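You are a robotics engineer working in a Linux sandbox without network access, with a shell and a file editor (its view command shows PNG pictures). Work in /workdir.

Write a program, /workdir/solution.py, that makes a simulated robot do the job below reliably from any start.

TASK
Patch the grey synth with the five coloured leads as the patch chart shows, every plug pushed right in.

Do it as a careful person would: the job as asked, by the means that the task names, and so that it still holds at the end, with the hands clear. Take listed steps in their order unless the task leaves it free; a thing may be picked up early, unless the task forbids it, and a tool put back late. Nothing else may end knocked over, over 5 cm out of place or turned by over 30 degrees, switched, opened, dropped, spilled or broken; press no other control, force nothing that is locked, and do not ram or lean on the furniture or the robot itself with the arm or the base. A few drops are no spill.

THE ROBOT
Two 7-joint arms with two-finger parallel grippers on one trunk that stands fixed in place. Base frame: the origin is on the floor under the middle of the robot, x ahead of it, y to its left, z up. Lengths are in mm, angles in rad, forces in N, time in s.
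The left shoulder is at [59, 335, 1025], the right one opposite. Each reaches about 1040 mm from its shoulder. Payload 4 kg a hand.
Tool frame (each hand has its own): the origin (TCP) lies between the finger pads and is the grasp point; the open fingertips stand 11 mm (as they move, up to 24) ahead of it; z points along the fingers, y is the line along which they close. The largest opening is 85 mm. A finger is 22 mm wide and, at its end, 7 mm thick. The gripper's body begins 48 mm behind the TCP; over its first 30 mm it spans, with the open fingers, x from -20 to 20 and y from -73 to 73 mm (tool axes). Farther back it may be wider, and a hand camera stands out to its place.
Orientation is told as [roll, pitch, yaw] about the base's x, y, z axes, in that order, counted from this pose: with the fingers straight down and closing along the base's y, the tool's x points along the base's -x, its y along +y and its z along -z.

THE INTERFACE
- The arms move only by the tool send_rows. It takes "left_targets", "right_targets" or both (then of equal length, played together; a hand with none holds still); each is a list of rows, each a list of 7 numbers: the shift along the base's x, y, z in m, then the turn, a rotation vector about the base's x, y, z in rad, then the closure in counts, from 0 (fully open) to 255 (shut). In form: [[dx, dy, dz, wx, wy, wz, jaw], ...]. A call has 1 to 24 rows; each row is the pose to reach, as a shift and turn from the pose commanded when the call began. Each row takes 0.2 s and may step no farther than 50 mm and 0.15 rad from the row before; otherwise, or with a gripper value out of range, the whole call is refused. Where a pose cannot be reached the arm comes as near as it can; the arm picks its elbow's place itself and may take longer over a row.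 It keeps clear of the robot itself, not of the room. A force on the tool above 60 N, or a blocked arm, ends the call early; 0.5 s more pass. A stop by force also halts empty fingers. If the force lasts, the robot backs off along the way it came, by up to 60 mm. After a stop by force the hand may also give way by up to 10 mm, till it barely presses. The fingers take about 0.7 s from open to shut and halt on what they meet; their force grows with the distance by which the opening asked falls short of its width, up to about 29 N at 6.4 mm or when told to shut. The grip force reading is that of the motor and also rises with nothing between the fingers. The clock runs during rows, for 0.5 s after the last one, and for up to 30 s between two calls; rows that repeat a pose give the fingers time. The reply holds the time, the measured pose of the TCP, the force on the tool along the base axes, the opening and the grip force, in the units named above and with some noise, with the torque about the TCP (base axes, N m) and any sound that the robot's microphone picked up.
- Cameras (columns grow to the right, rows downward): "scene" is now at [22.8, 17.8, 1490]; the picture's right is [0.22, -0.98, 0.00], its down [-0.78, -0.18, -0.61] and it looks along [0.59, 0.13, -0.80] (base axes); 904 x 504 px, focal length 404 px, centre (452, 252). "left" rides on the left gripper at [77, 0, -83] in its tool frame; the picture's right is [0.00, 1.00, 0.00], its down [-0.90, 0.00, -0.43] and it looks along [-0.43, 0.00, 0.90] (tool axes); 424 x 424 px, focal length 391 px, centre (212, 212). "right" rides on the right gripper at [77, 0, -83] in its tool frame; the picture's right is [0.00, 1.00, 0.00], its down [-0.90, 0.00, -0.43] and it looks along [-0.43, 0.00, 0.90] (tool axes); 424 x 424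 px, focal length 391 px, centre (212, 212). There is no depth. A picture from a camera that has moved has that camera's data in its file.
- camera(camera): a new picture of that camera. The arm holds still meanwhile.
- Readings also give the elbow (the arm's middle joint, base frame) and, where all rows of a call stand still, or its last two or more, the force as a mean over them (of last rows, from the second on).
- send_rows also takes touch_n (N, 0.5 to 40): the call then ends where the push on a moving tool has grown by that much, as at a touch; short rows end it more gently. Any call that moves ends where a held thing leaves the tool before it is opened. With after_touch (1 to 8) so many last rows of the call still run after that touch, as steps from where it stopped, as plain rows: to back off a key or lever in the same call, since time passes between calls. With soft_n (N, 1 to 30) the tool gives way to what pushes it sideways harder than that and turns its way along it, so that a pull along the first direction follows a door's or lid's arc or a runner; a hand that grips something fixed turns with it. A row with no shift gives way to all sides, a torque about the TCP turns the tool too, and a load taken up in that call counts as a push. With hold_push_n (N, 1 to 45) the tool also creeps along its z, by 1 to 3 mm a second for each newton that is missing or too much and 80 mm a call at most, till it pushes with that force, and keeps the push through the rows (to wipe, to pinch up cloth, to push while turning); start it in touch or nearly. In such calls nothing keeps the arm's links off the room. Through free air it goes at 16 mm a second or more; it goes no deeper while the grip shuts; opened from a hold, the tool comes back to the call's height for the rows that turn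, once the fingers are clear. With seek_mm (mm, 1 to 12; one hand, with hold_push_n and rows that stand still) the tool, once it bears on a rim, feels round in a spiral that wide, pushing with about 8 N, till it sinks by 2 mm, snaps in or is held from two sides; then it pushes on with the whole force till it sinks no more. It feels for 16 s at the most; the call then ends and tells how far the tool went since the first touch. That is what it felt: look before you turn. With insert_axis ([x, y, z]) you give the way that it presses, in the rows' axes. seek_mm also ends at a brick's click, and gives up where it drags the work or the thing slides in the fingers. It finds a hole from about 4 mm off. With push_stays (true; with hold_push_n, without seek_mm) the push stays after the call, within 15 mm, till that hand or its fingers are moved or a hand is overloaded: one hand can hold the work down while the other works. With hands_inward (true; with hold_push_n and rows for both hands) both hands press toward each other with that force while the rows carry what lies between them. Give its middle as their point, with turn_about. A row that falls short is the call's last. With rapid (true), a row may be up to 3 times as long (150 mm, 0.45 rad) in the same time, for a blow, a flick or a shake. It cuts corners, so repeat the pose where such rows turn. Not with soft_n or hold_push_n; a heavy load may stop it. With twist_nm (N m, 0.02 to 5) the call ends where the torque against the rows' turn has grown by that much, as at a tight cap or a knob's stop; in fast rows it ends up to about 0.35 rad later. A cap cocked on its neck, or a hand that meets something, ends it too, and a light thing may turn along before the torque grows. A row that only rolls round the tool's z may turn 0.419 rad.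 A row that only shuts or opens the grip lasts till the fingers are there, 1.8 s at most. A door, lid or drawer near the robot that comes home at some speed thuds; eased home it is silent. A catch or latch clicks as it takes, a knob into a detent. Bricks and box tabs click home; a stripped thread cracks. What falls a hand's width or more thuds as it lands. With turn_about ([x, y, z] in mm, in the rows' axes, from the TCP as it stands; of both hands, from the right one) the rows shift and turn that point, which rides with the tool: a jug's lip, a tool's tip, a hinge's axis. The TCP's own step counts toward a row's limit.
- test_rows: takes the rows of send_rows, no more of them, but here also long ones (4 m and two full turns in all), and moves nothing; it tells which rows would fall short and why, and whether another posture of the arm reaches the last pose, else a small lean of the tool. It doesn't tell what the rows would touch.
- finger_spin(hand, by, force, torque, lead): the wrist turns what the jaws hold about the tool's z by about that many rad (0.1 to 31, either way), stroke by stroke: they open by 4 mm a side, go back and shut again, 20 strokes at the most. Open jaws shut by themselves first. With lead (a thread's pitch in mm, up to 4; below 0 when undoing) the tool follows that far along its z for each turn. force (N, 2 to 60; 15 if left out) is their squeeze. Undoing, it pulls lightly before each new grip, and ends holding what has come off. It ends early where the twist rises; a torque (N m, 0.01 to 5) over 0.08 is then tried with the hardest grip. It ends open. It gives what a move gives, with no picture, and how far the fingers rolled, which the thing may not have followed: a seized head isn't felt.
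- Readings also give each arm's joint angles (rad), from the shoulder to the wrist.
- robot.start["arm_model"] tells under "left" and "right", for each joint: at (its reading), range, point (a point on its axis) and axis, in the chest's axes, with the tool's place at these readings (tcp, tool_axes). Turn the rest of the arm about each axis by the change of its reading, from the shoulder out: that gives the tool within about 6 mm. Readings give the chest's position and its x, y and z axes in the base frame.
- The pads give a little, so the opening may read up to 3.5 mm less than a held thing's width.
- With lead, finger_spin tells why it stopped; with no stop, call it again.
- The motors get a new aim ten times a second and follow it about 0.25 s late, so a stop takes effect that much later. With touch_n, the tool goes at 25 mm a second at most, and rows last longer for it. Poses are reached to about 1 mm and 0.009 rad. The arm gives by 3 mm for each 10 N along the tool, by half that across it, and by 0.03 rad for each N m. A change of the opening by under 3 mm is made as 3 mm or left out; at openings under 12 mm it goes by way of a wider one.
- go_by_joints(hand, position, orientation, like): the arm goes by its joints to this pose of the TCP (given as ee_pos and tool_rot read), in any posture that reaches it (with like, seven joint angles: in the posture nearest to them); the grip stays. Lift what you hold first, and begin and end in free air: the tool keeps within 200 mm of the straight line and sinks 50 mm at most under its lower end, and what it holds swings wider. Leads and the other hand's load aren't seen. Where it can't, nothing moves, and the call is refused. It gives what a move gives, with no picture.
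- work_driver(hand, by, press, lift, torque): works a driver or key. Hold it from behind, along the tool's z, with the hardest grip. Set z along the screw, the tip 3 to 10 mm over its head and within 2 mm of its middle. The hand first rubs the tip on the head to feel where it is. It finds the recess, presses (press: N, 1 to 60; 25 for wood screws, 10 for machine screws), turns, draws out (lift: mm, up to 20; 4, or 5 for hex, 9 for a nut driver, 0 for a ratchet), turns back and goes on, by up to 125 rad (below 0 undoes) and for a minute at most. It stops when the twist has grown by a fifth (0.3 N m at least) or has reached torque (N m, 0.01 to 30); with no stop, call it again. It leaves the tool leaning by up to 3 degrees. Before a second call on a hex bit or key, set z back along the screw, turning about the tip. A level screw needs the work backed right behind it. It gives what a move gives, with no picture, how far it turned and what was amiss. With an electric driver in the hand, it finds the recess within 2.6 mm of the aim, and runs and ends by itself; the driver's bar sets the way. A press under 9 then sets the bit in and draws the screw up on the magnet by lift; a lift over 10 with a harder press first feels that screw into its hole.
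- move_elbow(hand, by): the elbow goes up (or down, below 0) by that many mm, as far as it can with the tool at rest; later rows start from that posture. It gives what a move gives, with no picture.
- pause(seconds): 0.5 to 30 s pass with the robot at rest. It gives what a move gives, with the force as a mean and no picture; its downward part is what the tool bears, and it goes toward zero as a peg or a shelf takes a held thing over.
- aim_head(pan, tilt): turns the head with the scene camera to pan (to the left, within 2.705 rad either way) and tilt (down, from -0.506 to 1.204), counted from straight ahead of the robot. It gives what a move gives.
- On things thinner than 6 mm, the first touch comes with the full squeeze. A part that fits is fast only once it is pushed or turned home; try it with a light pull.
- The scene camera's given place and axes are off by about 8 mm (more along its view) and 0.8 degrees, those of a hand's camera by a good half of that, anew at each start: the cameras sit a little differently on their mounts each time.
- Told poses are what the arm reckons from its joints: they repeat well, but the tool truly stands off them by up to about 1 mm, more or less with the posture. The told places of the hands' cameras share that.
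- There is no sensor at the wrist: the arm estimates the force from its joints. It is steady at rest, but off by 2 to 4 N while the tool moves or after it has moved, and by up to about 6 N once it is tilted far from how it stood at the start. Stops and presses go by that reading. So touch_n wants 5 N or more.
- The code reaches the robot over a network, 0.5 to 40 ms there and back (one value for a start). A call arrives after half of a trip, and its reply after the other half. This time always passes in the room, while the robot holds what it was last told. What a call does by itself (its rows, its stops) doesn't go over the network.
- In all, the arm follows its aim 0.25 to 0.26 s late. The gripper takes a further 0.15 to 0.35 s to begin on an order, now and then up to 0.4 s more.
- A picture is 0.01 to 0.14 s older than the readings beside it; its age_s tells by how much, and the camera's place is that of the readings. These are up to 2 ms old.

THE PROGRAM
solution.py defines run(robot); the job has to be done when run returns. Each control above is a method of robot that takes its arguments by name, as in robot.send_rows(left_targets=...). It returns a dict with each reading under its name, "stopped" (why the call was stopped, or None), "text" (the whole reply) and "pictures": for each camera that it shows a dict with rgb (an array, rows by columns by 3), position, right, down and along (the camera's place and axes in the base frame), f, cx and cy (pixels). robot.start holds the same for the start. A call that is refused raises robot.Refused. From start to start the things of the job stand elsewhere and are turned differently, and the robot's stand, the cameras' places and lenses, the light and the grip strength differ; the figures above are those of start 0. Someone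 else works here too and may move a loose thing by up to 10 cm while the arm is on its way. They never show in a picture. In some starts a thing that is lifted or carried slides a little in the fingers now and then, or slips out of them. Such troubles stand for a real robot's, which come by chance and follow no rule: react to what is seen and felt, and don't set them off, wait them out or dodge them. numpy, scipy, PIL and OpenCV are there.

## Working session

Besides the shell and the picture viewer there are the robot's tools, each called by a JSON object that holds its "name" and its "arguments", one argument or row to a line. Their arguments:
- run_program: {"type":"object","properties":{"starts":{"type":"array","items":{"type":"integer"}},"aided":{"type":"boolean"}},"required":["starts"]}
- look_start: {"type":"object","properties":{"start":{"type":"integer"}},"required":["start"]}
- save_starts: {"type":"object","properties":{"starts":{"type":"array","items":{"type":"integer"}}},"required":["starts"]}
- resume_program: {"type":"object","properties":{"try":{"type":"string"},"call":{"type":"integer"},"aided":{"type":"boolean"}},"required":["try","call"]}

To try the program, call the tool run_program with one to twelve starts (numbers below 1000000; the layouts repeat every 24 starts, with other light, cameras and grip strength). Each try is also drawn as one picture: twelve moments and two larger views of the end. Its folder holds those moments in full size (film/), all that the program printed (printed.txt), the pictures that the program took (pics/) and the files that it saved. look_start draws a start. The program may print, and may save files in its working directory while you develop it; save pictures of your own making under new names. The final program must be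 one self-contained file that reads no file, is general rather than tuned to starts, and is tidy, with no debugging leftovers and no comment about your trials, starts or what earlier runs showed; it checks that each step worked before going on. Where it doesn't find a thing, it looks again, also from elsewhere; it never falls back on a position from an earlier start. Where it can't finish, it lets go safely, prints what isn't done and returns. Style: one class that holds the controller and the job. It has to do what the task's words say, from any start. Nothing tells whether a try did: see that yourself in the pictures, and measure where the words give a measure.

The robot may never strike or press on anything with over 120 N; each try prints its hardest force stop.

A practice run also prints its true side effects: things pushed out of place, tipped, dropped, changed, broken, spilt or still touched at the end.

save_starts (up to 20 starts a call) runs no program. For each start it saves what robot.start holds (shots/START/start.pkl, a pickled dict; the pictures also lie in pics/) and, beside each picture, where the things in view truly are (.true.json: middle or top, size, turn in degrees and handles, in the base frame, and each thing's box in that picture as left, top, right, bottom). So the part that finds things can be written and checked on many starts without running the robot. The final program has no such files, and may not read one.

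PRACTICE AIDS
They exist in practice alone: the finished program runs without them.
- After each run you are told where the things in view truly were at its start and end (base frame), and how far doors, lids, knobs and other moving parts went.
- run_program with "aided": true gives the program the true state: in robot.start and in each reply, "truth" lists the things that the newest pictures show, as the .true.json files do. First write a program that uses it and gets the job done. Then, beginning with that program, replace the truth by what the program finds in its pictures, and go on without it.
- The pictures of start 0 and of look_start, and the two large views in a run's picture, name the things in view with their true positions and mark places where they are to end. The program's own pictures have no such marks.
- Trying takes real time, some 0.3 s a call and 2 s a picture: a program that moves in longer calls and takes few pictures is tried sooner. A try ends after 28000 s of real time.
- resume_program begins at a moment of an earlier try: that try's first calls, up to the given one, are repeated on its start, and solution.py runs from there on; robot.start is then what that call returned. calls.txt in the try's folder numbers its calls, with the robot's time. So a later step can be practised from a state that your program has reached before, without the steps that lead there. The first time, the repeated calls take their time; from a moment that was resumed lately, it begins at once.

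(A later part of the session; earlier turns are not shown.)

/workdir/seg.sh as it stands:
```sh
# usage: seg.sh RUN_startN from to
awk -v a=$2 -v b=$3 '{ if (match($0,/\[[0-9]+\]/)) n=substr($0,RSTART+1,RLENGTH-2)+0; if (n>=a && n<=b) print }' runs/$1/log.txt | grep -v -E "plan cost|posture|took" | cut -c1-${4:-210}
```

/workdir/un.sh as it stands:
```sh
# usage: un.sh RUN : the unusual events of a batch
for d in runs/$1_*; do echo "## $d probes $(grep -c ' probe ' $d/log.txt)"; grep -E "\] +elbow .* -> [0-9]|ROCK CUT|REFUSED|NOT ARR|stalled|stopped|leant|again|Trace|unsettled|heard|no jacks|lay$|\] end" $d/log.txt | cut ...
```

{"name": "run_program", "arguments": {
  "starts": [500057,288068,500095,500029,500008,500065,500019,500021,500022,500030,500031,500034]
}}

```text
start 500057: the program ran to its end; ended at 872 s after 404 calls; force stops 0; side effects: none; picture: runs/057_start500057/film.png
truly, at the start (base frame, mm): green patch lead middle [504.0, 467.0, 733.0]; green plug middle [597.0, 471.0, 736.0], turned -100.0 degrees; green plug middle [590.0, 429.0, 736.0], turned -100.0 degrees; red patch lead middle [486.0, 385.0, 733.0]; red plug middle [574.0, 352.0, 736.0], turned -124.0 degrees; red plug middle [550.0, 317.0, 736.0], turned -124.0 degrees; white patch lead middle [469.0, 188.0, 733.0]; white plug middle [544.0, 246.0, 736.0], turned -66.0 degrees; white plug middle [560.0, 207.0, 736.0], turned -66.0 degrees; yellow patch lead middle [520.0, 173.0, 733.0]; yellow plug middle [613.0, 159.0, 736.0], turned -111.0 degrees; yellow plug middle [597.0, 121.0, 736.0], turned -112.0 degrees; blue patch lead middle [533.0, 14.0, 733.0]; blue plug middle [613.0, 64.0, 736.0], turned -72.0 degrees; blue plug middle [626.0,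 24.0, 736.0], turned -71.0 degrees; model head middle [511.0, -156.0, 740.0], turned -60.0 degrees
truly, at the end (base frame, mm): green patch lead middle [608.0, 176.0, 783.0]; green plug middle [690.0, 142.0, 802.0], turned 82.0 degrees; red patch lead middle [626.0, 300.0, 789.0]; red plug middle [715.0, 330.0, 802.0], turned 82.0 degrees; white patch lead middle [599.0, 102.0, 774.0]; white plug middle [683.0, 85.0, 767.0], turned -98.0 degrees; white plug middle [685.0, 104.0, 802.0], turned 82.0 degrees; yellow patch lead middle [621.0, 248.0, 786.0]; yellow plug middle [695.0, 179.0, 802.0], turned 82.0 degrees; yellow plug middle [713.0, 311.0, 767.0], turned -97.0 degrees; blue patch lead middle [608.0, 199.0, 771.0]; blue plug middle [693.0, 160.0, 767.0], turned 82.0 degrees; blue plug middle [700.0, 217.0, 802.0], turned -98.0 degrees; model hip block middle [515.0, -260.0, 742.0], turned -78.0 degrees; black piano key middle [527.0, -596.0, 744.0], turned -93.0 degrees
filled 10 time 871.7 attempts 10

start 288068: the program ran to its end; ended at 932 s after 425 calls; force stops 0; side effects: none; picture: runs/057_start288068/film.png
truly, at the start (base frame, mm): green patch lead middle [514.0, 380.0, 733.0]; green plug middle [607.0, 371.0, 736.0], turned -108.0 degrees; green plug middle [594.0, 331.0, 736.0], turned -108.0 degrees; red patch lead middle [558.0, 203.0, 734.0]; red plug middle [639.0, 252.0, 736.0], turned -72.0 degrees; red plug middle [651.0, 211.0, 736.0], turned -70.0 degrees; white patch lead middle [569.0, 195.0, 735.0]; white plug middle [658.0, 160.0, 736.0], turned -121.0 degrees; white plug middle [629.0, 126.0, 736.0], turned -127.0 degrees; yellow patch lead middle [468.0, -17.0, 733.0]; yellow plug middle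 [527.0, 56.0, 736.0], turned -52.0 degrees; yellow plug middle [553.0, 23.0, 736.0], turned -52.0 degrees; blue patch lead middle [566.0, -62.0, 733.0]; blue plug middle [648.0, -15.0, 736.0], turned -74.0 degrees; blue plug middle [660.0, -56.0, 736.0], turned -74.0 degrees; model head middle [511.0, -256.0, 740.0], turned -60.0 degrees
truly, at the end (base frame, mm): green patch lead middle [613.0, 109.0, 763.0]; green plug middle [699.0, 146.0, 767.0], turned -88.0 degrees; green plug middle [700.0, 89.0, 802.0], turned -88.0 degrees; red patch lead middle [611.0, 228.0, 766.0]; red plug middle [695.0, 279.0, 802.0], turned -88.0 degrees; red plug middle [698.0, 184.0, 767.0], turned -88.0 degrees; white patch lead middle [620.0, 41.0, 765.0]; white plug middle [702.0, 32.0, 767.0], turned -88.0 degrees; white plug middle [702.0, 51.0, 802.0], turned -88.0 degrees; yellow patch lead middle [614.0, 186.0, 766.0]; yellow plug middle [695.0, 260.0, 767.0], turned -88.0 degrees; yellow plug middle [699.0, 127.0, 802.0], turned -89.0 degrees; blue patch lead middle [613.0, 136.0, 763.0]; blue plug middle [698.0, 165.0, 802.0], turned -88.0 degrees; blue plug middle [700.0, 108.0, 767.0], turned -88.0 degrees; model hip block middle [515.0, -360.0, 742.0], turned -78.0 degrees
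filled 10 time 931.7 attempts 11

start 500095: the program ran to its end; ended at 944 s after 450 calls; force stops 0; side effects: none; picture: runs/057_start500095/film.png
truly, at the start (base frame, mm): green patch lead middle [603.0, 352.0, 733.0]; green plug middle [690.0, 387.0, 736.0], turned -81.0 degrees; green plug middle [697.0, 345.0, 736.0], turned -81.0 degrees; red patch lead middle [501.0, 248.0, 733.0]; red plug middle [595.0, 249.0, 736.0], turned -103.0 degrees; red plug middle [586.0, 208.0, 736.0], turned -102.0 degrees; white patch lead middle [502.0, 133.0, 733.0]; white plug middle [595.0, 126.0, 736.0], turned -107.0 degrees; white plug middle [583.0, 86.0, 736.0], turned -107.0 degrees; yellow patch lead middle [454.0, 39.0, 733.0]; yellow plug middle [548.0, 43.0, 736.0], turned -100.0 degrees; yellow plug middle [541.0, 2.0, 736.0], turned -100.0 degrees; blue patch lead middle [595.0, -146.0, 733.0]; blue plug middle [666.0, -85.0, 736.0], turned -62.0 degrees; blue plug middle [685.0, -122.0, 736.0], turned -62.0 degrees; model head middle [511.0, -256.0, 740.0], turned -60.0 degrees
truly, at the end (base frame, mm): green patch lead middle [560.0, 96.0, 764.0]; green plug middle [647.0, 124.0, 767.0], turned -91.0 degrees; green plug middle [646.0, 67.0, 802.0], turned -91.0 degrees; red patch lead middle [564.0, 217.0, 789.0]; red plug middle [648.0, 162.0, 767.0], turned -91.0 degrees; red plug middle [650.0, 257.0, 802.0], turned 89.0 degrees; white patch lead middle [559.0, 29.0, 764.0]; white plug middle [645.0, 29.0, 802.0], turned -91.0 degrees; white plug middle [645.0, 10.0, 767.0], turned -91.0 degrees; yellow patch lead middle [564.0, 168.0, 784.0]; yellow plug middle [647.0, 105.0, 802.0], turned 89.0 degrees; yellow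 plug middle [649.0, 238.0, 767.0], turned -91.0 degrees; blue patch lead middle [560.0, 123.0, 764.0]; blue plug middle [648.0, 143.0, 802.0], turned -91.0 degrees; blue plug middle [647.0, 86.0, 767.0], turned -91.0 degrees; model hip block middle [515.0, -360.0, 742.0], turned -78.0 degrees
filled 10 time 944.5 attempts 12

start 500029: the program ran to its end; ended at 962 s after 433 calls; force stops 0; side effects: none; picture: runs/057_start500029/film.png
truly, at the start (base frame, mm): green patch lead middle [591.0, 367.0, 733.0]; green plug middle [676.0, 406.0, 736.0], turned -78.0 degrees; green plug middle [685.0, 365.0, 736.0], turned -78.0 degrees; red patch lead middle [525.0, 209.0, 733.0]; red plug middle [601.0, 263.0, 736.0], turned -68.0 degrees; red plug middle [617.0, 224.0, 736.0], turned -68.0 degrees; white patch lead middle [484.0, 88.0, 734.0]; white plug middle [553.0, 151.0, 736.0], turned -58.0 degrees; white plug middle [573.0, 115.0, 736.0], turned -63.0 degrees; yellow patch lead middle [538.0, 50.0, 733.0]; yellow plug middle [632.0, 55.0, 736.0], turned -100.0 degrees; yellow plug middle [625.0, 13.0, 736.0], turned -100.0 degrees; blue patch lead middle [612.0, -125.0, 733.0]; blue plug middle [705.0, -136.0, 736.0], turned -110.0 degrees; blue plug middle [691.0, -175.0, 736.0], turned -110.0 degrees; model head middle [511.0, -255.0, 740.0], turned -60.0 degrees
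truly, at the end (base frame, mm): green patch lead middle [604.0, 104.0, 775.0]; green plug middle [686.0, 67.0, 802.0], turned 79.0 degrees; green plug middle [696.0, 123.0, 767.0], turned -101.0 degrees; red patch lead middle [631.0, 228.0, 789.0]; red plug middle [703.0, 160.0, 767.0], turned -101.0 degrees; red plug middle [721.0, 254.0, 802.0], turned 80.0 degrees; white patch lead middle [592.0, 33.0, 776.0]; white plug middle [676.0, 11.0, 767.0], turned -101.0 degrees; white plug middle [679.0, 30.0, 802.0], turned 80.0 degrees; yellow patch lead middle [622.0, 178.0, 768.0]; yellow plug middle [717.0, 235.0, 767.0], turned -100.0 degrees; yellow plug middle [693.0, 104.0, 802.0], turned -101.0 degrees; blue patch lead middle [614.0, 141.0, 781.0]; blue plug middle [690.0, 86.0, 767.0], turned -101.0 degrees; blue plug middle [700.0, 142.0, 802.0], turned 80.0 degrees; model hip block middle [515.0, -360.0, 742.0], turned -78.0 degrees
filled 10 time 961.5 attempts 11

start 500008: the program ran to its end; ended at 927 s after 433 calls; force stops 0; side effects: none; picture: runs/057_start500008/film.png
truly, at the start (base frame, mm): green patch lead middle [573.0, 386.0, 733.0]; green plug middle [666.0, 375.0, 736.0], turned -109.0 degrees; green plug middle [652.0, 335.0, 736.0], turned -109.0 degrees; red patch lead middle [462.0, 271.0, 733.0]; red plug middle [553.0, 245.0, 736.0], turned -119.0 degrees; red plug middle [532.0, 209.0, 736.0], turned -119.0 degrees; white patch lead middle [438.0, 120.0, 733.0]; white plug middle [530.0, 136.0, 736.0], turned -93.0 degrees; white plug middle [529.0, 94.0, 736.0], turned -93.0 degrees; yellow patch lead middle [561.0, -124.0, 733.0]; yellow plug middle [627.0, -57.0, 736.0], turned -58.0 degrees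; yellow plug middle [650.0, -93.0, 736.0], turned -58.0 degrees; blue patch lead middle [467.0, -146.0, 733.0]; blue plug middle [531.0, -78.0, 736.0], turned -56.0 degrees; blue plug middle [554.0, -113.0, 736.0], turned -57.0 degrees; model head middle [461.0, -255.0, 740.0], turned -60.0 degrees
truly, at the end (base frame, mm): green patch lead middle [514.0, 98.0, 761.0]; green plug middle [598.0, 134.0, 767.0], turned -89.0 degrees; green plug middle [600.0, 77.0, 802.0], turned -88.0 degrees; red patch lead middle [509.0, 215.0, 772.0]; red plug middle [595.0, 267.0, 802.0], turned -89.0 degrees; red plug middle [597.0, 172.0, 767.0], turned -89.0 degrees; white patch lead middle [515.0, 25.0, 773.0]; white plug middle [601.0, 20.0, 767.0], turned -89.0 degrees; white plug middle [601.0, 39.0, 802.0], turned 91.0 degrees; yellow patch lead middle [512.0, 180.0, 776.0]; yellow plug middle [595.0, 247.0, 767.0], turned -88.0 degrees; yellow plug middle [598.0, 115.0, 802.0], turned -89.0 degrees; blue patch lead middle [515.0, 118.0, 768.0]; blue plug middle [599.0, 96.0, 767.0], turned -89.0 degrees; blue plug middle [598.0, 152.0, 802.0], turned -88.0 degrees; model hip block middle [465.0, -360.0, 742.0], turned -78.0 degrees
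filled 10 time 927.3 attempts 10

start 500065: the program ran to its end; ended at 913 s after 421 calls; force stops 0; side effects: none; picture: runs/057_start500065/film.png
truly, at the start (base frame, mm): green patch lead middle [603.0, 371.0, 733.0]; green plug middle [693.0, 398.0, 736.0], turned -85.0 degrees; green plug middle [696.0, 356.0, 736.0], turned -85.0 degrees; red patch lead middle [508.0, 251.0, 733.0]; red plug middle [602.0, 258.0, 736.0], turned -99.0 degrees; red plug middle [595.0, 216.0, 736.0], turned -99.0 degrees; white patch lead middle [515.0, 157.0, 733.0]; white plug middle [605.0, 129.0, 736.0], turned -120.0 degrees; white plug middle [584.0, 93.0, 736.0], turned -120.0 degrees; yellow patch lead middle [488.0, 25.0, 733.0]; yellow plug middle [579.0, 51.0, 736.0], turned -87.0 degrees; yellow plug middle [581.0, 9.0, 736.0], turned -87.0 degrees; blue patch lead middle [483.0, -102.0, 733.0]; blue plug middle [576.0, -87.0, 736.0], turned -94.0 degrees; blue plug middle [573.0, -129.0, 736.0], turned -94.0 degrees; patch synth middle [728.0, 92.0, 780.0], turned -99.0 degrees
truly, at the end (base frame, mm): green patch lead middle [574.0, 73.0, 782.0]; green plug middle [656.0, 36.0, 802.0], turned 81.0 degrees; green plug middle [665.0, 92.0, 767.0], turned -99.0 degrees; red patch lead middle [597.0, 196.0, 789.0]; red plug middle [672.0, 130.0, 767.0], turned -99.0 degrees; red plug middle [687.0, 224.0, 802.0], turned 81.0 degrees; white patch lead middle [563.0, 1.0, 774.0]; white plug middle [647.0, -20.0, 767.0], turned -99.0 degrees; white plug middle [650.0, -1.0, 802.0], turned 81.0 degrees; yellow patch lead middle [590.0, 148.0, 785.0]; yellow plug middle [662.0, 74.0, 802.0], turned 81.0 degrees; yellow plug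 middle [684.0, 205.0, 767.0], turned -99.0 degrees; blue patch lead middle [576.0, 96.0, 770.0]; blue plug middle [659.0, 55.0, 767.0], turned 81.0 degrees; blue plug middle [668.0, 111.0, 802.0], turned -99.0 degrees; model hip block middle [515.0, -360.0, 742.0], turned -78.0 degrees
filled 10 time 913.0 attempts 11

start 500019: the program ran to its end; ended at 935 s after 435 calls; force stops 0; side effects: none; picture: runs/057_start500019/film.png
truly, at the start (base frame, mm): green patch lead middle [431.0, 274.0, 733.0]; green plug middle [506.0, 327.0, 736.0], turned -65.0 degrees; green plug middle [524.0, 294.0, 736.0], turned -69.0 degrees; red patch lead middle [457.0, 208.0, 733.0]; red plug middle [548.0, 228.0, 736.0], turned -87.0 degrees; red plug middle [548.0, 186.0, 736.0], turned -93.0 degrees; white patch lead middle [460.0, 137.0, 733.0]; white plug middle [552.0, 156.0, 736.0], turned -91.0 degrees; white plug middle [551.0, 114.0, 736.0], turned -91.0 degrees; yellow patch lead middle [434.0, 46.0, 733.0]; yellow plug middle [525.0, 71.0, 736.0], turned -88.0 degrees; yellow plug middle [527.0, 29.0, 736.0], turned -88.0 degrees; blue patch lead middle [436.0, -50.0, 733.0]; blue plug middle [524.0, -17.0, 736.0], turned -83.0 degrees; blue plug middle [530.0, -59.0, 736.0], turned -83.0 degrees; model head middle [461.0, -256.0, 740.0], turned -60.0 degrees
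truly, at the end (base frame, mm): green patch lead middle [517.0, 81.0, 783.0]; green plug middle [599.0, 44.0, 802.0], turned 81.0 degrees; green plug middle [608.0, 100.0, 767.0], turned -99.0 degrees; red patch lead middle [536.0, 198.0, 766.0]; red plug middle [628.0, 232.0, 802.0], turned -99.0 degrees; red plug middle [614.0, 138.0, 767.0], turned -99.0 degrees; white patch lead middle [506.0, 7.0, 774.0]; white plug middle [590.0, -12.0, 767.0], turned -99.0 degrees; white plug middle [593.0, 6.0, 802.0], turned 81.0 degrees; yellow patch lead middle [532.0, 156.0, 765.0]; yellow plug middle [625.0, 213.0, 767.0], turned -99.0 degrees; yellow plug middle [605.0, 82.0, 802.0], turned -99.0 degrees; blue patch lead middle [523.0, 112.0, 761.0]; blue plug middle [611.0, 119.0, 802.0], turned -99.0 degrees; blue plug middle [602.0, 63.0, 767.0], turned -99.0 degrees; model hip block middle [465.0, -360.0, 742.0], turned -78.0 degrees
filled 10 time 934.6 attempts 11

start 500021: the program ran to its end; ended at 1050 s after 495 calls; force stops 0; side effects: none; picture: runs/057_start500021/film.png
truly, at the start (base frame, mm): green patch lead middle [474.0, 345.0, 733.0]; green plug middle [567.0, 352.0, 736.0], turned -98.0 degrees; green plug middle [561.0, 311.0, 736.0], turned -98.0 degrees; red patch lead middle [533.0, 205.0, 733.0]; red plug middle [624.0, 228.0, 736.0], turned -86.0 degrees; red plug middle [626.0, 191.0, 736.0], turned -90.0 degrees; white patch lead middle [515.0, 143.0, 733.0]; white plug middle [608.0, 129.0, 736.0], turned -108.0 degrees; white plug middle [593.0, 92.0, 736.0], turned -112.0 degrees; yellow patch lead middle [501.0, 26.0, 733.0]; yellow plug middle [594.0, 40.0, 736.0], turned -94.0 degrees; yellow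 plug middle [591.0, -2.0, 736.0], turned -94.0 degrees; blue patch lead middle [583.0, -127.0, 733.0]; blue plug middle [672.0, -96.0, 736.0], turned -84.0 degrees; blue plug middle [676.0, -138.0, 736.0], turned -84.0 degrees; black piano key middle [527.0, -696.0, 744.0], turned -93.0 degrees
truly, at the end (base frame, mm): green patch lead middle [613.0, 117.0, 765.0]; green plug middle [705.0, 136.0, 767.0], turned -100.0 degrees; green plug middle [695.0, 80.0, 802.0], turned -100.0 degrees; red patch lead middle [636.0, 234.0, 764.0]; red plug middle [728.0, 267.0, 802.0], turned -100.0 degrees; red plug middle [712.0, 173.0, 767.0], turned -100.0 degrees; white patch lead middle [603.0, 50.0, 772.0]; white plug middle [685.0, 23.0, 767.0], turned -100.0 degrees; white plug middle [689.0, 42.0, 802.0], turned 78.0 degrees; yellow patch lead middle [632.0, 191.0, 763.0]; yellow plug middle [725.0, 248.0, 767.0], turned -100.0 degrees; yellow plug middle [702.0, 117.0, 802.0], turned -100.0 degrees; blue patch lead middle [623.0, 148.0, 769.0]; blue plug middle [699.0, 98.0, 767.0], turned -100.0 degrees; blue plug middle [708.0, 154.0, 802.0], turned 80.0 degrees; model hip block middle [515.0, -360.0, 742.0], turned -78.0 degrees
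filled 10 time 1049.5 attempts 12

start 500022: the program ran to its end; ended at 955 s after 445 calls; force stops 0; side effects: none; picture: runs/057_start500022/film.png
truly, at the start (base frame, mm): green patch lead middle [517.0, 470.0, 733.0]; green plug middle [606.0, 439.0, 736.0], turned -122.0 degrees; green plug middle [583.0, 403.0, 736.0], turned -122.0 degrees; red patch lead middle [460.0, 318.0, 733.0]; red plug middle [553.0, 306.0, 736.0], turned -111.0 degrees; red plug middle [538.0, 266.0, 736.0], turned -111.0 degrees; white patch lead middle [462.0, 134.0, 733.0]; white plug middle [545.0, 176.0, 736.0], turned -76.0 degrees; white plug middle [556.0, 135.0, 736.0], turned -76.0 degrees; yellow patch lead middle [440.0, 48.0, 733.0]; yellow plug middle [527.0, 86.0, 736.0], turned -79.0 degrees; yellow plug middle [534.0, 45.0, 736.0], turned -79.0 degrees; blue patch lead middle [556.0, -84.0, 733.0]; blue plug middle [649.0, -71.0, 736.0], turned -95.0 degrees; blue plug middle [645.0, -112.0, 736.0], turned -95.0 degrees; model head middle [461.0, -206.0, 740.0], turned -60.0 degrees
truly, at the end (base frame, mm): green patch lead middle [516.0, 92.0, 784.0]; green plug middle [600.0, 62.0, 802.0], turned 86.0 degrees; green plug middle [604.0, 119.0, 767.0], turned -94.0 degrees; red patch lead middle [527.0, 216.0, 789.0]; red plug middle [607.0, 157.0, 767.0], turned -94.0 degrees; red plug middle [614.0, 252.0, 802.0], turned 86.0 degrees; white patch lead middle [511.0, 18.0, 774.0]; white plug middle [596.0, 5.0, 767.0], turned -94.0 degrees; white plug middle [598.0, 24.0, 802.0], turned 86.0 degrees; yellow patch lead middle [525.0, 167.0, 787.0]; yellow plug middle [603.0, 100.0, 802.0], turned 86.0 degrees; yellow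 plug middle [612.0, 233.0, 767.0], turned -94.0 degrees; blue patch lead middle [516.0, 115.0, 768.0]; blue plug middle [602.0, 81.0, 767.0], turned 86.0 degrees; blue plug middle [606.0, 138.0, 802.0], turned -94.0 degrees; model hip block middle [465.0, -310.0, 742.0], turned -78.0 degrees
filled 10 time 954.6 attempts 11

start 500030: the program ran to its end; ended at 902 s after 423 calls; force stops 0; side effects: none; picture: runs/057_start500030/film.png
truly, at the start (base frame, mm): green patch lead middle [573.0, 322.0, 733.0]; green plug middle [665.0, 340.0, 736.0], turned -92.0 degrees; green plug middle [663.0, 298.0, 736.0], turned -92.0 degrees; red patch lead middle [474.0, 236.0, 733.0]; red plug middle [568.0, 235.0, 736.0], turned -104.0 degrees; red plug middle [558.0, 194.0, 736.0], turned -104.0 degrees; white patch lead middle [470.0, 102.0, 733.0]; white plug middle [561.0, 125.0, 736.0], turned -89.0 degrees; white plug middle [562.0, 83.0, 736.0], turned -89.0 degrees; yellow patch lead middle [524.0, 32.0, 733.0]; yellow plug middle [618.0, 39.0, 736.0], turned -99.0 degrees; yellow plug middle [612.0, -2.0, 736.0], turned -99.0 degrees; blue patch lead middle [448.0, -52.0, 733.0]; blue plug middle [536.0, -17.0, 736.0], turned -82.0 degrees; blue plug middle [542.0, -59.0, 736.0], turned -82.0 degrees; model head middle [511.0, -256.0, 740.0], turned -60.0 degrees
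truly, at the end (base frame, mm): green patch lead middle [563.0, 76.0, 766.0]; green plug middle [651.0, 107.0, 767.0], turned -90.0 degrees; green plug middle [651.0, 50.0, 802.0], turned -90.0 degrees; red patch lead middle [566.0, 197.0, 789.0]; red plug middle [650.0, 145.0, 767.0], turned -90.0 degrees; red plug middle [650.0, 240.0, 802.0], turned 90.0 degrees; white patch lead middle [564.0, 6.0, 765.0]; white plug middle [651.0, 12.0, 802.0], turned -90.0 degrees; white plug middle [651.0, -7.0, 767.0], turned -90.0 degrees; yellow patch lead middle [567.0, 149.0, 785.0]; yellow plug middle [651.0, 88.0, 802.0], turned 90.0 degrees; yellow plug middle [650.0, 221.0, 767.0], turned -89.0 degrees; blue patch lead middle [562.0, 96.0, 770.0]; blue plug middle [651.0, 69.0, 767.0], turned 90.0 degrees; blue plug middle [650.0, 126.0, 802.0], turned -90.0 degrees; model hip block middle [515.0, -360.0, 742.0], turned -78.0 degrees
filled 10 time 902.1 attempts 11

start 500031: the program ran to its end; ended at 960 s after 451 calls; force stops 0; side effects: none; picture: runs/057_start500031/film.png
truly, at the start (base frame, mm): green patch lead middle [435.0, 286.0, 733.0]; green plug middle [520.0, 324.0, 736.0], turned -79.0 degrees; green plug middle [529.0, 283.0, 736.0], turned -79.0 degrees; red patch lead middle [545.0, 263.0, 735.0]; red plug middle [638.0, 260.0, 736.0], turned -105.0 degrees; red plug middle [627.0, 219.0, 736.0], turned -105.0 degrees; white patch lead middle [533.0, 182.0, 733.0]; white plug middle [621.0, 151.0, 736.0], turned -122.0 degrees; white plug middle [599.0, 115.0, 736.0], turned -122.0 degrees; yellow patch lead middle [492.0, 60.0, 733.0]; yellow plug middle [585.0, 42.0, 736.0], turned -114.0 degrees; yellow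 plug middle [568.0, 4.0, 736.0], turned -114.0 degrees; blue patch lead middle [620.0, -36.0, 733.0]; blue plug middle [714.0, -49.0, 736.0], turned -115.0 degrees; blue plug middle [696.0, -87.0, 736.0], turned -115.0 degrees; model head middle [511.0, -256.0, 740.0], turned -60.0 degrees
truly, at the end (base frame, mm): green patch lead middle [604.0, 107.0, 762.0]; green plug middle [688.0, 142.0, 767.0], turned -85.0 degrees; green plug middle [692.0, 85.0, 802.0], turned -85.0 degrees; red patch lead middle [599.0, 227.0, 787.0]; red plug middle [684.0, 179.0, 767.0], turned -85.0 degrees; red plug middle [677.0, 274.0, 802.0], turned 95.0 degrees; white patch lead middle [609.0, 37.0, 764.0]; white plug middle [695.0, 47.0, 802.0], turned -85.0 degrees; white plug middle [697.0, 28.0, 767.0], turned -85.0 degrees; yellow patch lead middle [601.0, 177.0, 784.0]; yellow plug middle [689.0, 123.0, 802.0], turned 94.0 degrees; yellow plug middle [678.0, 255.0, 767.0], turned -85.0 degrees; blue patch lead middle [601.0, 128.0, 768.0]; blue plug middle [691.0, 104.0, 767.0], turned 95.0 degrees; blue plug middle [686.0, 161.0, 802.0], turned -85.0 degrees; model hip block middle [515.0, -360.0, 742.0], turned -78.0 degrees
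filled 10 time 959.9 attempts 12

start 500034: the program ran to its end; ended at 918 s after 425 calls; force stops 0; side effects: none; picture: runs/057_start500034/film.png
truly, at the start (base frame, mm): green patch lead middle [613.0, 478.0, 733.0]; green plug middle [706.0, 476.0, 736.0], turned -104.0 degrees; green plug middle [696.0, 436.0, 736.0], turned -104.0 degrees; red patch lead middle [464.0, 318.0, 733.0]; red plug middle [557.0, 327.0, 736.0], turned -98.0 degrees; red plug middle [552.0, 285.0, 736.0], turned -98.0 degrees; white patch lead middle [457.0, 226.0, 733.0]; white plug middle [548.0, 246.0, 736.0], turned -90.0 degrees; white plug middle [548.0, 204.0, 736.0], turned -90.0 degrees; yellow patch lead middle [457.0, 108.0, 733.0]; yellow plug middle [547.0, 137.0, 736.0], turned -85.0 degrees; yellow plug middle [550.0, 95.0, 736.0], turned -85.0 degrees; blue patch lead middle [534.0, -32.0, 733.0]; blue plug middle [626.0, -13.0, 736.0], turned -92.0 degrees; blue plug middle [624.0, -55.0, 736.0], turned -92.0 degrees; model head middle [511.0, -156.0, 740.0], turned -60.0 degrees
truly, at the end (base frame, mm): green patch lead middle [588.0, 107.0, 783.0]; green plug middle [678.0, 100.0, 802.0], turned 101.0 degrees; green plug middle [667.0, 156.0, 767.0], turned -79.0 degrees; red patch lead middle [567.0, 229.0, 789.0]; red plug middle [659.0, 194.0, 767.0], turned -79.0 degrees; red plug middle [641.0, 287.0, 802.0], turned 101.0 degrees; white patch lead middle [601.0, 42.0, 765.0]; white plug middle [685.0, 63.0, 802.0], turned -79.0 degrees; white plug middle [689.0, 44.0, 767.0], turned -79.0 degrees; yellow patch lead middle [576.0, 181.0, 781.0]; yellow plug middle [670.0, 138.0, 802.0], turned 101.0 degrees;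 yellow plug middle [644.0, 268.0, 767.0], turned -79.0 degrees; blue patch lead middle [582.0, 136.0, 765.0]; blue plug middle [663.0, 175.0, 802.0], turned -79.0 degrees; blue plug middle [674.0, 119.0, 767.0], turned -79.0 degrees; model hip block middle [515.0, -260.0, 742.0], turned -78.0 degrees
filled 10 time 918.0 attempts 11
```

```bash
cd /workdir; cp -r src src_057; sh un.sh 057; for d in runs/057_*; do grep inspect $d/log.txt | cut -c1-120; done; grep -h -E "swing" runs/057_start{500057,288068,500095}/log.txt | cut -c1-200; sh seg.sh 057_start500021 20 500 200 | grep -v -E " push | probe |follow|down |shut"
```

```text
## runs/057_start288068 probes 10
[322] == red lay
[425] end 931.7 real 1047 elbow -140 10
## runs/057_start500008 probes 12
[433] end 927.3 real 1029 elbow -112 10
## runs/057_start500019 probes 10
[184] == yellow lay
[435] end 934.6 real 1010 elbow -103 10
## runs/057_start500021 probes 16
[114] == white again 13 [-10.  45. 360.]
   [123]  ['heard: pop']
[495] end 1049.5 real 1107 elbow -112 10
## runs/057_start500022 probes 10
[259] == yellow lay
[445] end 954.6 real 1010 elbow -120 10
## runs/057_start500029 probes 10
[329] == white lay
[433] end 961.5 real 1047 elbow -124 10
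## runs/057_start500030 probes 10
[321] == white lay
[423] end 902.1 real 942 elbow -128 10
## runs/057_start500031 probes 10
[251] == white lay
[274] == red lay
[451] end 959.9 real 1038 elbow -129 10
## runs/057_start500034 probes 10
[244] == yellow lay
[425] end 918.0 real 976 elbow -134 10
## runs/057_start500057 probes 10
[404] end 871.7 real 951 elbow -106 10
## runs/057_start500065 probes 10
[314] == white lay
[421] end 913.0 real 978 elbow -135 10
## runs/057_start500095 probes 10
[252] == red lay
[274] == white lay
[450] end 944.5 real 1003 elbow -122 10
[422] inspect w13:0.0 w6:-0.5 g5:-0.5 g10:-0.2 b11:-0.2 b3:-0.8 y4:-0.5 y7:-0.2 r9:-0.5 r0:-0.5
[430] inspect w13:0.2 w6:-0.5 g10:0.0 g5:-0.2 b11:0.0 b3:-0.5 y7:0.2 y4:-0.5 r9:-0.2 r0:-0.2
[432] inspect b3:-0.2 b11:0.2 g10:0.0 g5:-0.5 w13:-0.2 w6:-0.5 y4:-0.2 y7:-0.5 r9:0.0 r0:-0.5
[492] inspect w13:0.0 w6:-0.2 g5:-0.2 g10:-0.5 b11:-0.8 b3:-1.2 y4:-1.2 y7:0.0 r9:-0.5 r0:0.0
[442] inspect b3:-0.5 b11:0.0 g10:0.0 g5:-0.5 w13:0.0 w6:-0.5 y7:-0.5 y4:-0.2 r9:-0.2 r0:-0.5
[430] inspect g10:-0.2 g5:0.0 b11:-0.2 b3:-0.2 y4:-0.5 y7:0.0 r9:-0.2 r0:0.2 w13:0.2 w6:0.0
[420] inspect b3:-0.2 b11:0.2 g10:0.2 g5:-0.2 y7:0.0 y4:-0.2 r9:0.0 r0:0.0 w13:0.5 w6:-0.2
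[448] inspect b3:-0.5 b11:-0.2 g10:-0.2 g5:-0.5 y7:-0.5 y4:-0.8 w13:-0.2 w6:-0.5 r9:-0.2 r0:-0.5
[422] inspect b3:-0.2 b11:0.0 g10:0.0 g5:-0.2 w13:0.2 w6:-0.2 y7:-0.2 y4:-0.2 r9:0.0 r0:-0.2
[401] inspect b3:-0.2 b11:0.0 g10:0.2 g5:-0.5 y7:-0.2 y4:-0.2 r9:0.0 r0:-0.2 w13:0.0 w6:-0.5
[418] inspect b3:-0.8 b11:-0.2 g10:-0.2 g5:-0.5 y7:-0.2 y4:-0.5 r9:-0.5 r0:-0.2 w13:0.0 w6:-0.5
[447] inspect b3:0.0 b11:0.5 g10:0.5 g5:-0.2 y7:-0.2 y4:0.2 w13:0.8 w6:-0.2 r9:0.0 r0:-0.2
[2] swing True 7.0 [1.89 0.   1.49 1.57 0.   1.57 2.64] [ 1.78  0.02  1.4   1.57 -0.02  1.58  2.66] [ 355.7   191.5  1136.3    -3.04   -0.      0.  ] [67.0, 312.9, 1445.0]
[3] swing True 16.2 [ 0.3  0.3  0.   1.7  0.   1.  -0.3] [ 0.37  0.33  0.09  1.59  0.01  1.07 -0.29] [ 519.7   199.7  1009.4    -0.     -0.      0.16] [189.0, 286.2, 1422.9]
[4] swing True 20.2 [-1.   -0.02 -0.93  1.63 -0.01  1.52  0.07] [-0.76 -0.02 -0.69  1.64 -0.02  1.52  0.07] [ 359.7  340.4 1120.2   -0.    -0.     0. ] [45.2, 325.0, 1445.1]
[2] swing True 4.7 [2.09 0.   1.69 1.57 0.   1.57 2.55] [ 2.14 -0.18  1.5   1.57  0.18  1.59  2.32] [ 354.8   190.   1136.3    -2.95    0.      0.  ] [106.9, 382.0, 1440.1]
[3] swing True 12.9 [ 0.3  0.3  0.   1.7  0.   1.  -0.3] [ 0.32  0.33  0.02  1.58  0.04  1.08 -0.31] [ 520.    199.9  1010.4    -0.      0.      0.15] [192.0, 292.0, 1423.0]
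[4] swing True 16.9 [-1.   -0.02 -0.93  1.63 -0.02  1.52  0.07] [-0.78 -0.02 -0.72  1.64 -0.01  1.52  0.07] [ 359.6  340.2 1120.5    0.     0.     0. ] [44.9, 325.0, 1445.0]
[2] swing True 7.8 [-2.29  0.   -2.69  1.57  0.    1.57 -2.09] [-2.08 -0.01 -2.48  1.56 -0.01  1.57 -2.09] [ 336.1   188.2  1135.9     1.69    0.      0.  ] [49.0, 315.1, 1445.8]
[3] swing True 14.9 [ 0.3  0.3  0.   1.7  0.   1.  -0.3] [ 0.31  0.34  0.01  1.58  0.04  1.09 -0.31] [ 519.8   200.2  1009.6    -0.     -0.      0.15] [194.0, 292.9, 1422.0]
[4] swing True 18.8 [-1.   -0.02 -0.93  1.63 -0.02  1.52  0.07] [-0.65 -0.02 -0.59  1.64 -0.01  1.52  0.06] [ 359.9  339.5 1120.2   -0.     0.     0. ] [45.1, 326.9, 1444.8]
[23] near [719.26 141.68  -0.17] [ 5.99  2.76  4.95  0.   -0.01  0.  ] 43 [0.31 0.76 1.21]
[26] panel [719.26 141.68  -0.17] [ 5.99  2.76  4.95  0.   -0.01  0.  ] wall 484 edge 395 {'red': (0, 9), 'yellow': (4, 7), 'green': (5, 10), 'blue': (3, 11), 'white': (6, 13)}
[33] loose R(-30, 99, 10) R(-66, 108, 14) Y(123, 107, 5) Y(165, 102, 5) G(-179, 185, 2) G(-137, 183, 2) B(245, 5, 15) B(285, -6, 15) W(74, 115, -12) W(35, 107, -7)
[33] == white 13 (35, 107, -7) room 33 landing [258. 105. 360.]
[36] close [((74, 116, -12), 1.0, 35), ((34, 108, -8), 1.0, 33)] 1
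[86] loose R(-32, 99, 10) R(-67, 108, 14) Y(164, 102, 5) Y(125, 107, 1) G(-180, 185, 2) G(-138, 184, 2) B(244, 5, 15) B(284, -7, 15) W(291, 175, -92)
[86] == white 6 (291, 175, -92) room 32 landing None
[88] close [((287, 177, -91), 1.0, 30)] 1
[100] loose R(-31, 99, 10) R(-67, 108, 15) Y(165, 102, 6) Y(125, 106, 1) G(-180, 185, 2) G(-138, 183, 3) B(284, -6, 15) B(244, 5, 15) W(291, 176, -92)
[100] == white 6 (291, 176, -92) room 33 landing None
[102] close [((287, 177, -91), 1.0, 31)] 1
[114] loose R(-31, 99, 10) R(-67, 107, 13) Y(165, 102, 6) Y(126, 106, 0) G(-180, 185, 2) G(-138, 183, 3) B(284, -6, 15) B(244, 5, 15) W(290, 175, -90)
[114] == white again 13 [-10.  45. 360.]
[120]  pull 13.69505303454293 [ 5.3 -0.2 -0.4]
[121]  pull 11.784202960791688 [ 6.7 -0.3 -0.2]
[122]  pull 6.022564189329343 [ 4.2  1.9 -0.7]
   [123]  ['heard: pop']
[123]  pull 0.47116950508558575 [-0.4  2.7 -1.1]
[124]  pull -1.6539703259420833 [ 0.7  1.2 -1.8]
[125]  pull -3.8899890934299703 [ 0.5  0.7 -2.5]
[126]  pull -7.492730509231704 [ 0.5 -0.2 -1. ]
[127]  pull -10.452744643623404 [ 1.9 -1.4 -1.3]
[156] loose R(-31, 99, 10) R(-67, 107, 14) Y(164, 101, 1) Y(122, 106, 6) G(-138, 183, 2) G(-180, 184, 2) B(243, 5, 15) B(284, -7, 15) W(3, 119, 80)
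[156] == white 6 (3, 119, 80) room 14 landing None
[158] close [((1, 116, 80), 1.0, 15)] 1
[189] loose R(-32, 99, 12) R(-67, 107, 14) Y(164, 101, 1) Y(122, 106, 6) G(-180, 185, 2) G(-138, 183, 2) B(284, -6, 15) B(243, 5, 15)
[189] == green 5 (-138, 183, 2) room 37 landing [-128.  105.  360.]
[192] close [((-180, 185, 2), 0.99, 35), ((-138, 184, 2), 0.99, 37)] 1
[227] loose R(-32, 99, 12) R(-67, 107, 13) Y(164, 102, 1) Y(122, 106, 5) G(-99, 189, 102) B(243, 5, 16) B(284, -6, 15)
[227] == green 10 (-99, 189, 102) room 37 landing None
[229] close [((-103, 187, 104), 0.99, 35)] 1
[266] loose R(-32, 100, 13) R(-68, 108, 14) Y(164, 102, 1) Y(123, 106, 5) B(244, 5, 16) B(284, -6, 16)
[266] == blue 11 (244, 5, 16) room 34 landing [-146.  105.  360.]
[268] close [((244, 5, 16), 1.0, 35), ((284, -6, 16), 1.0, 20)] 1
[281]    elbow -42 -> -59 1
[310] loose R(-32, 99, 12) R(-67, 108, 14) Y(164, 102, 1) Y(122, 106, 6) B(-103, 185, 93)
[310] == blue 3 (-103, 185, 93) room 39 landing None
[312] close [((-106, 183, 94), 1.0, 38)] 1
[343] loose R(-32, 99, 11) R(-67, 108, 13) Y(164, 102, 1) Y(122, 106, 5)
[343] == yellow 4 (164, 102, 1) room 36 landing [-166.  105.  360.]
[345] close [((164, 102, 1), 1.0, 37), ((123, 106, 6), 0.99, 11)] 1
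[382] loose R(-32, 99, 12) R(-67, 108, 13) Y(-136, 184, 96)
[382] == yellow 7 (-136, 184, 96) room 72 landing None
[384] close [((-139, 182, 96), 0.99, 70)] 1
[416] loose R(-32, 100, 12) R(-68, 108, 13)
[416] == red 9 (-32, 100, 12) room 16 landing [-223.  105.  360.]
[419] close [((-32, 100, 13), 0.99, 20), ((-67, 108, 13), 0.78, 0)] 1
[453] loose R(-207, 167, 92)
[453] == red 0 (-207, 167, 92) room 100 landing None
[455] close [((-209, 166, 92), 1.0, 100)] 1
[465]    elbow -50 -> -59 1
[492] inspect w13:0.0 w6:-0.2 g5:-0.2 g10:-0.5 b11:-0.8 b3:-1.2 y4:-1.2 y7:0.0 r9:-0.5 r0:0.0
[495] end 1049.5 real 1107 elbow -112 10
```

```bash
cd /workdir && sh seg.sh 057_start500021 36 116 200 ; python3 rec.py 057_start500021 3 1.0 84 88 102
```

```text
[36] close [((74, 116, -12), 1.0, 35), ((34, 108, -8), 1.0, 33)] 1
[41] down [-0.24  0.31  1.26 -0.    0.    0.  ] [-0.8  1.3  4.6]
[43] shut 12.1
[50]    follow [-0.49 -0.95 -0.14] [0.27 0.24 0.38 0.07 0.42]
[56]  probe 0.0 0.0 0.26 [ 0.27  1.07 -0.65] [-11.4   2.7   2.1] roll 0.0
[61]  probe 0.0 2.0 0.26 [ 0.4  -0.38  1.02] [-12.3   6.6   4.6] roll 0.0
[66]  probe 0.0 -2.0 0.26 [ 0.37  0.67 -3.02] [-11.5   3.7   3.5] roll 0.0
[69]  probe -1.8 1.0 0.26 [ 4.46 -3.   -0.44] [-4.9  1.4  0.5] roll 0.0
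[70]  push 12.0 [ 8.64 -2.82 -0.47] [-8.5  4.2  0.1] 
[71]  push 12.0 [ 9.14 -3.11 -0.28] [-4.   2.5  0. ] 
[72]  push 16.0 [ 9.91 -3.23 -0.08] [-10.2   4.5   1.6] 
[73]  push 16.0 [13.82 -2.91 -0.31] [-2.6  4.  -0.9] SNAP
[74]  push 19.5 [14.34 -2.84 -0.28] [-7.8  5.8 -0.2] 
[75]  push 19.5 [14.45 -2.82 -0.78] [-6.8  4.8  0.5] 
[86] loose R(-32, 99, 10) R(-67, 108, 14) Y(164, 102, 5) Y(125, 107, 1) G(-180, 185, 2) G(-138, 184, 2) B(244, 5, 15) B(284, -7, 15) W(291, 175, -92)
[86] == white 6 (291, 175, -92) room 32 landing None
[88] close [((287, 177, -91), 1.0, 30)] 1
[93] down [-0.28  0.12  1.96 -0.01  0.   -0.  ] [-2.4  0.6  4.6]
[100] loose R(-31, 99, 10) R(-67, 108, 15) Y(165, 102, 6) Y(125, 106, 1) G(-180, 185, 2) G(-138, 183, 3) B(284, -6, 15) B(244, 5, 15) W(291, 176, -92)
[100] == white 6 (291, 176, -92) room 33 landing None
[102] close [((287, 177, -91), 1.0, 31)] 1
[107] down [-0.48  0.02  1.86  0.01  0.    0.  ] [-0.9  0.5  3.9]
[114] loose R(-31, 99, 10) R(-67, 107, 13) Y(165, 102, 6) Y(126, 106, 0) G(-180, 185, 2) G(-138, 183, 3) B(284, -6, 15) B(244, 5, 15) W(290, 175, -90)
[114] == white again 13 [-10.  45. 360.]
```

View /workdir/v/a.png

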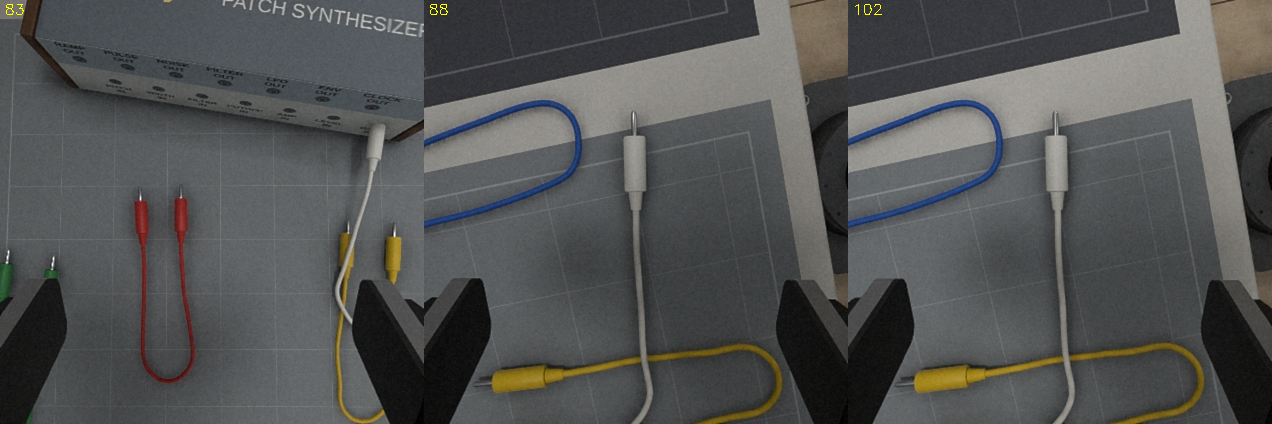

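```bash
cd /workdir && ls && wc -l src/*.py && cat mk.sh && grep -n "on_a_cord" -B30 -A25 src/f_act.py | head -150
```

```text
ba0.py
ba1.py
base.py
body.py
cont.py
dg.sh
e1.py
e2.py
e24.py
e25.py
e26.py
e27.py
e28.py
e29.py
e3.py
e30.py
e31.py
e32.py
e33.py
e34.py
e35.py
e36.py
e4.py
e40.py
e41.py
e42.py
e4d.py
ed.py
exp.py
hands.py
inhand.py
lay.py
lays.py
lg.sh
map999.png
maps.py
maps2.py
mk.sh
mkexp.py
mkres.py
mo.py
mock.py
mont.py
mp.py
pics
pushes.py
pushes2.py
rec.py
runs
seg.sh
shots
sol_keep.py
solution.py
src
src_016
src_018
src_020
src_021
src_023
src_024
src_025
src_029
src_032
src_033
src_039
src_045
src_049
src_057
start0
syn.py
t_a.py
t_avg.py
t_back.py
t_cal.py
t_cal0.py
t_ch.py
t_ch0.py
t_col.py
t_data.py
t_drag.py
t_elb.py
t_elb2.py
t_first.py
t_hand.py
t_head.py
t_ik.py
t_ik2.py
t_insp.py
t_insp2.py
t_map.py
t_moved.py
t_out.py
t_outd.py
t_outv.py
t_plan.py
t_plan2.py
t_plan3.py
t_plan4.py
t_plug.py
t_post.py
t_reach.py
t_reach2.py
t_ready.py
t_ref.py
t_res.py
t_st.py
t_st2.py
t_st3.py
t_st4.py
t_syn.py
t_syn2.py
t_tail.py
t_touch.py
t_tow.py
t_tr.py
t_wall.py
t_white.py
t_why.py
trail.py
un.sh
v
  271 src/a_head.py
  183 src/b_move.py
  225 src/c_see.py
   99 src/d_map.py
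  234 src/e_plan.py
  349 src/f_act.py
   55 src/z_dbg.py
 1416 total
cd /workdir
python3 - "$1" <<'PY'
import glob,re,sys
final=sys.argv[1]=='final'
parts=[open(f).read().strip('\n') for f in sorted(glob.glob('src/[a-y]_*.py'))]
s='\n\n'.join(parts)+'\n'
if final: s=re.sub(r'(?m)^ *self\.note\(.*\n','',s)
else: s+=open('src/z_dbg.py').read()
open('solution.py','w').write(s)
PY
python3 -m pyflakes solution.py 2>/dev/null; python3 -c "import solution"
1-    # ------------------------------------------------------------------ handling a plug
2-
3-    def look_closely(self, grasp, way, point):
4-        """Maps the table afresh from over a grasp, with the arm ready to take a point of the tool along a way."""
5-        station = (*grasp[:2], TABLE + 230, grasp[3], 0.35)
6-        if not self.reaches(camera_pose(*station)):
7-            station = (max(grasp[0], 450), np.clip(grasp[1], -130, self.wall - 70), TABLE + 230, 0, 0.2)
8-        self.draw_map(*self.look_from(station, then=[grasp, *(shifted(pose, -point) for pose in way)]), fresh=0.35)
9-
10-    def grip(self, grasp, jaw):
11-        """Comes down on a grasp and shuts the fingers. Gives their opening, or 0 if something is in the way."""
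12-        self.set_jaw(jaw)
13-        over = grasp + np.r_[20 * UP, 0, 0, 0]
14-        if not self.travel(np.r_[over[:2], self.pose()[2], over[3:]], over, step=20, rest=2):
15-            return 0
16-        self.settle(over)
17-        before = self.force()
18-        arrived = self.travel(grasp, step=6, rest=2)
19-        self.note('down', self.pose() - grasp, self.force() - before)
20:        on_a_cord = (self.force() - before)[2] > 6 or self.pose()[2] > grasp[2] + 1.8
21:        if not arrived or on_a_cord and jaw == FOR_PLUG:
22-            return 0
23:        if jaw == FOR_CORD and not on_a_cord:
24-            self.nudge(-1.5 * UP)     # a cord is so thin that the fingertips have to touch the table
25-        self.set_jaw(SHUT)
26-        return self.set_jaw(SHUT)
27-
28-    def let_go(self):
29-        """Opens the fingers a little and leaves the way they point, till the hand is high over everything."""
30-        if self.jaw == SHUT:
31-            self.set_jaw(FOR_PLUG)
32-            self.set_jaw(FOR_PLUG)
33-        for _ in range(3):
34-            here = self.pose()
35-            away = here + np.r_[-self.tool()[1][:, 2] * np.clip(TABLE + 135 - here[2], 0, 110), 0, 0, 0]
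36-            if self.travel(away, raised(away * [1, 1, 1, 1, 0, 1], CRUISE_HEIGHT), step=25):
37-                return
38-
39-    def carry(self, *stops, point=TCP):
40-        """Like travel, but slowly and minding the force, lest something that has caught shift the synth."""
41-        for index, stop in enumerate(stops, 1):
42-            self.travel(stop, point=point, step=15, rest=2 * (index == len(stops)), touch_n=SNAG_FORCE)
43-            if (self.state['stopped'] or self.state['left_grip_width'] < 1
44-                    or np.linalg.norm((self.pose(point) - stop)[:3]) > 6):
45-                self.note('   stalled', self.force(), self.state['left_grip_width'])
46-                return False
47-        return True
48-
```

```bash
cd /workdir && grep -h "down" runs/0[45]*/log.txt | head -10; ls runs | tail -30
```

```text
[37] down [-0.61  0.58 -0.14  0.01  0.   -0.  ] [-1.   1.7  0.4]
[74] down [-0.21  0.13  0.06  0.   -0.01 -0.  ] [-0.3  1.4  2.7]
[109] down [ 0.32  0.13 -0.24  0.    0.    0.  ] [-0.8  0.7 -0.1]
[149] down [-0.36 -0.07  0.06 -0.    0.    0.  ] [-1.8 -0.9 -0.1]
[186] down [ 0.44  0.01  0.06 -0.    0.   -0.  ] [ 0.9  0.7 -0.4]
[226] down [-0.24 -0.29  0.16  0.   -0.   -0.  ] [ 1.3 -1.3  0.2]
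[261] down [ 0.1   0.    0.3   0.   -0.01 -0.  ] [-2.4  0.3  1. ]
[284] down [-0.5   0.34  0.06 -0.    0.   -0.01] [ 0.3 -1.7 -0.5]
[319] down [-0.03 -0.27  0.06  0.   -0.    0.  ] [-0.1  0.5  2.7]
[354] down [ 0.03  0.25  0.26  0.    0.   -0.  ] [-0.4 -1.8  0. ]
049_start288001
049_start288002
049_start288007
049_start288008
049_start288009
049_start288010
049_start288016
049_start288020
049_start288025
049_start288040
049_start288044
049_start288068
056_start288068
056_start500008
056_start500029
056_start500057
056_start500065
056_start500095
057_start288068
057_start500008
057_start500019
057_start500021
057_start500022
057_start500029
057_start500030
057_start500031
057_start500034
057_start500057
057_start500065
057_start500095
```

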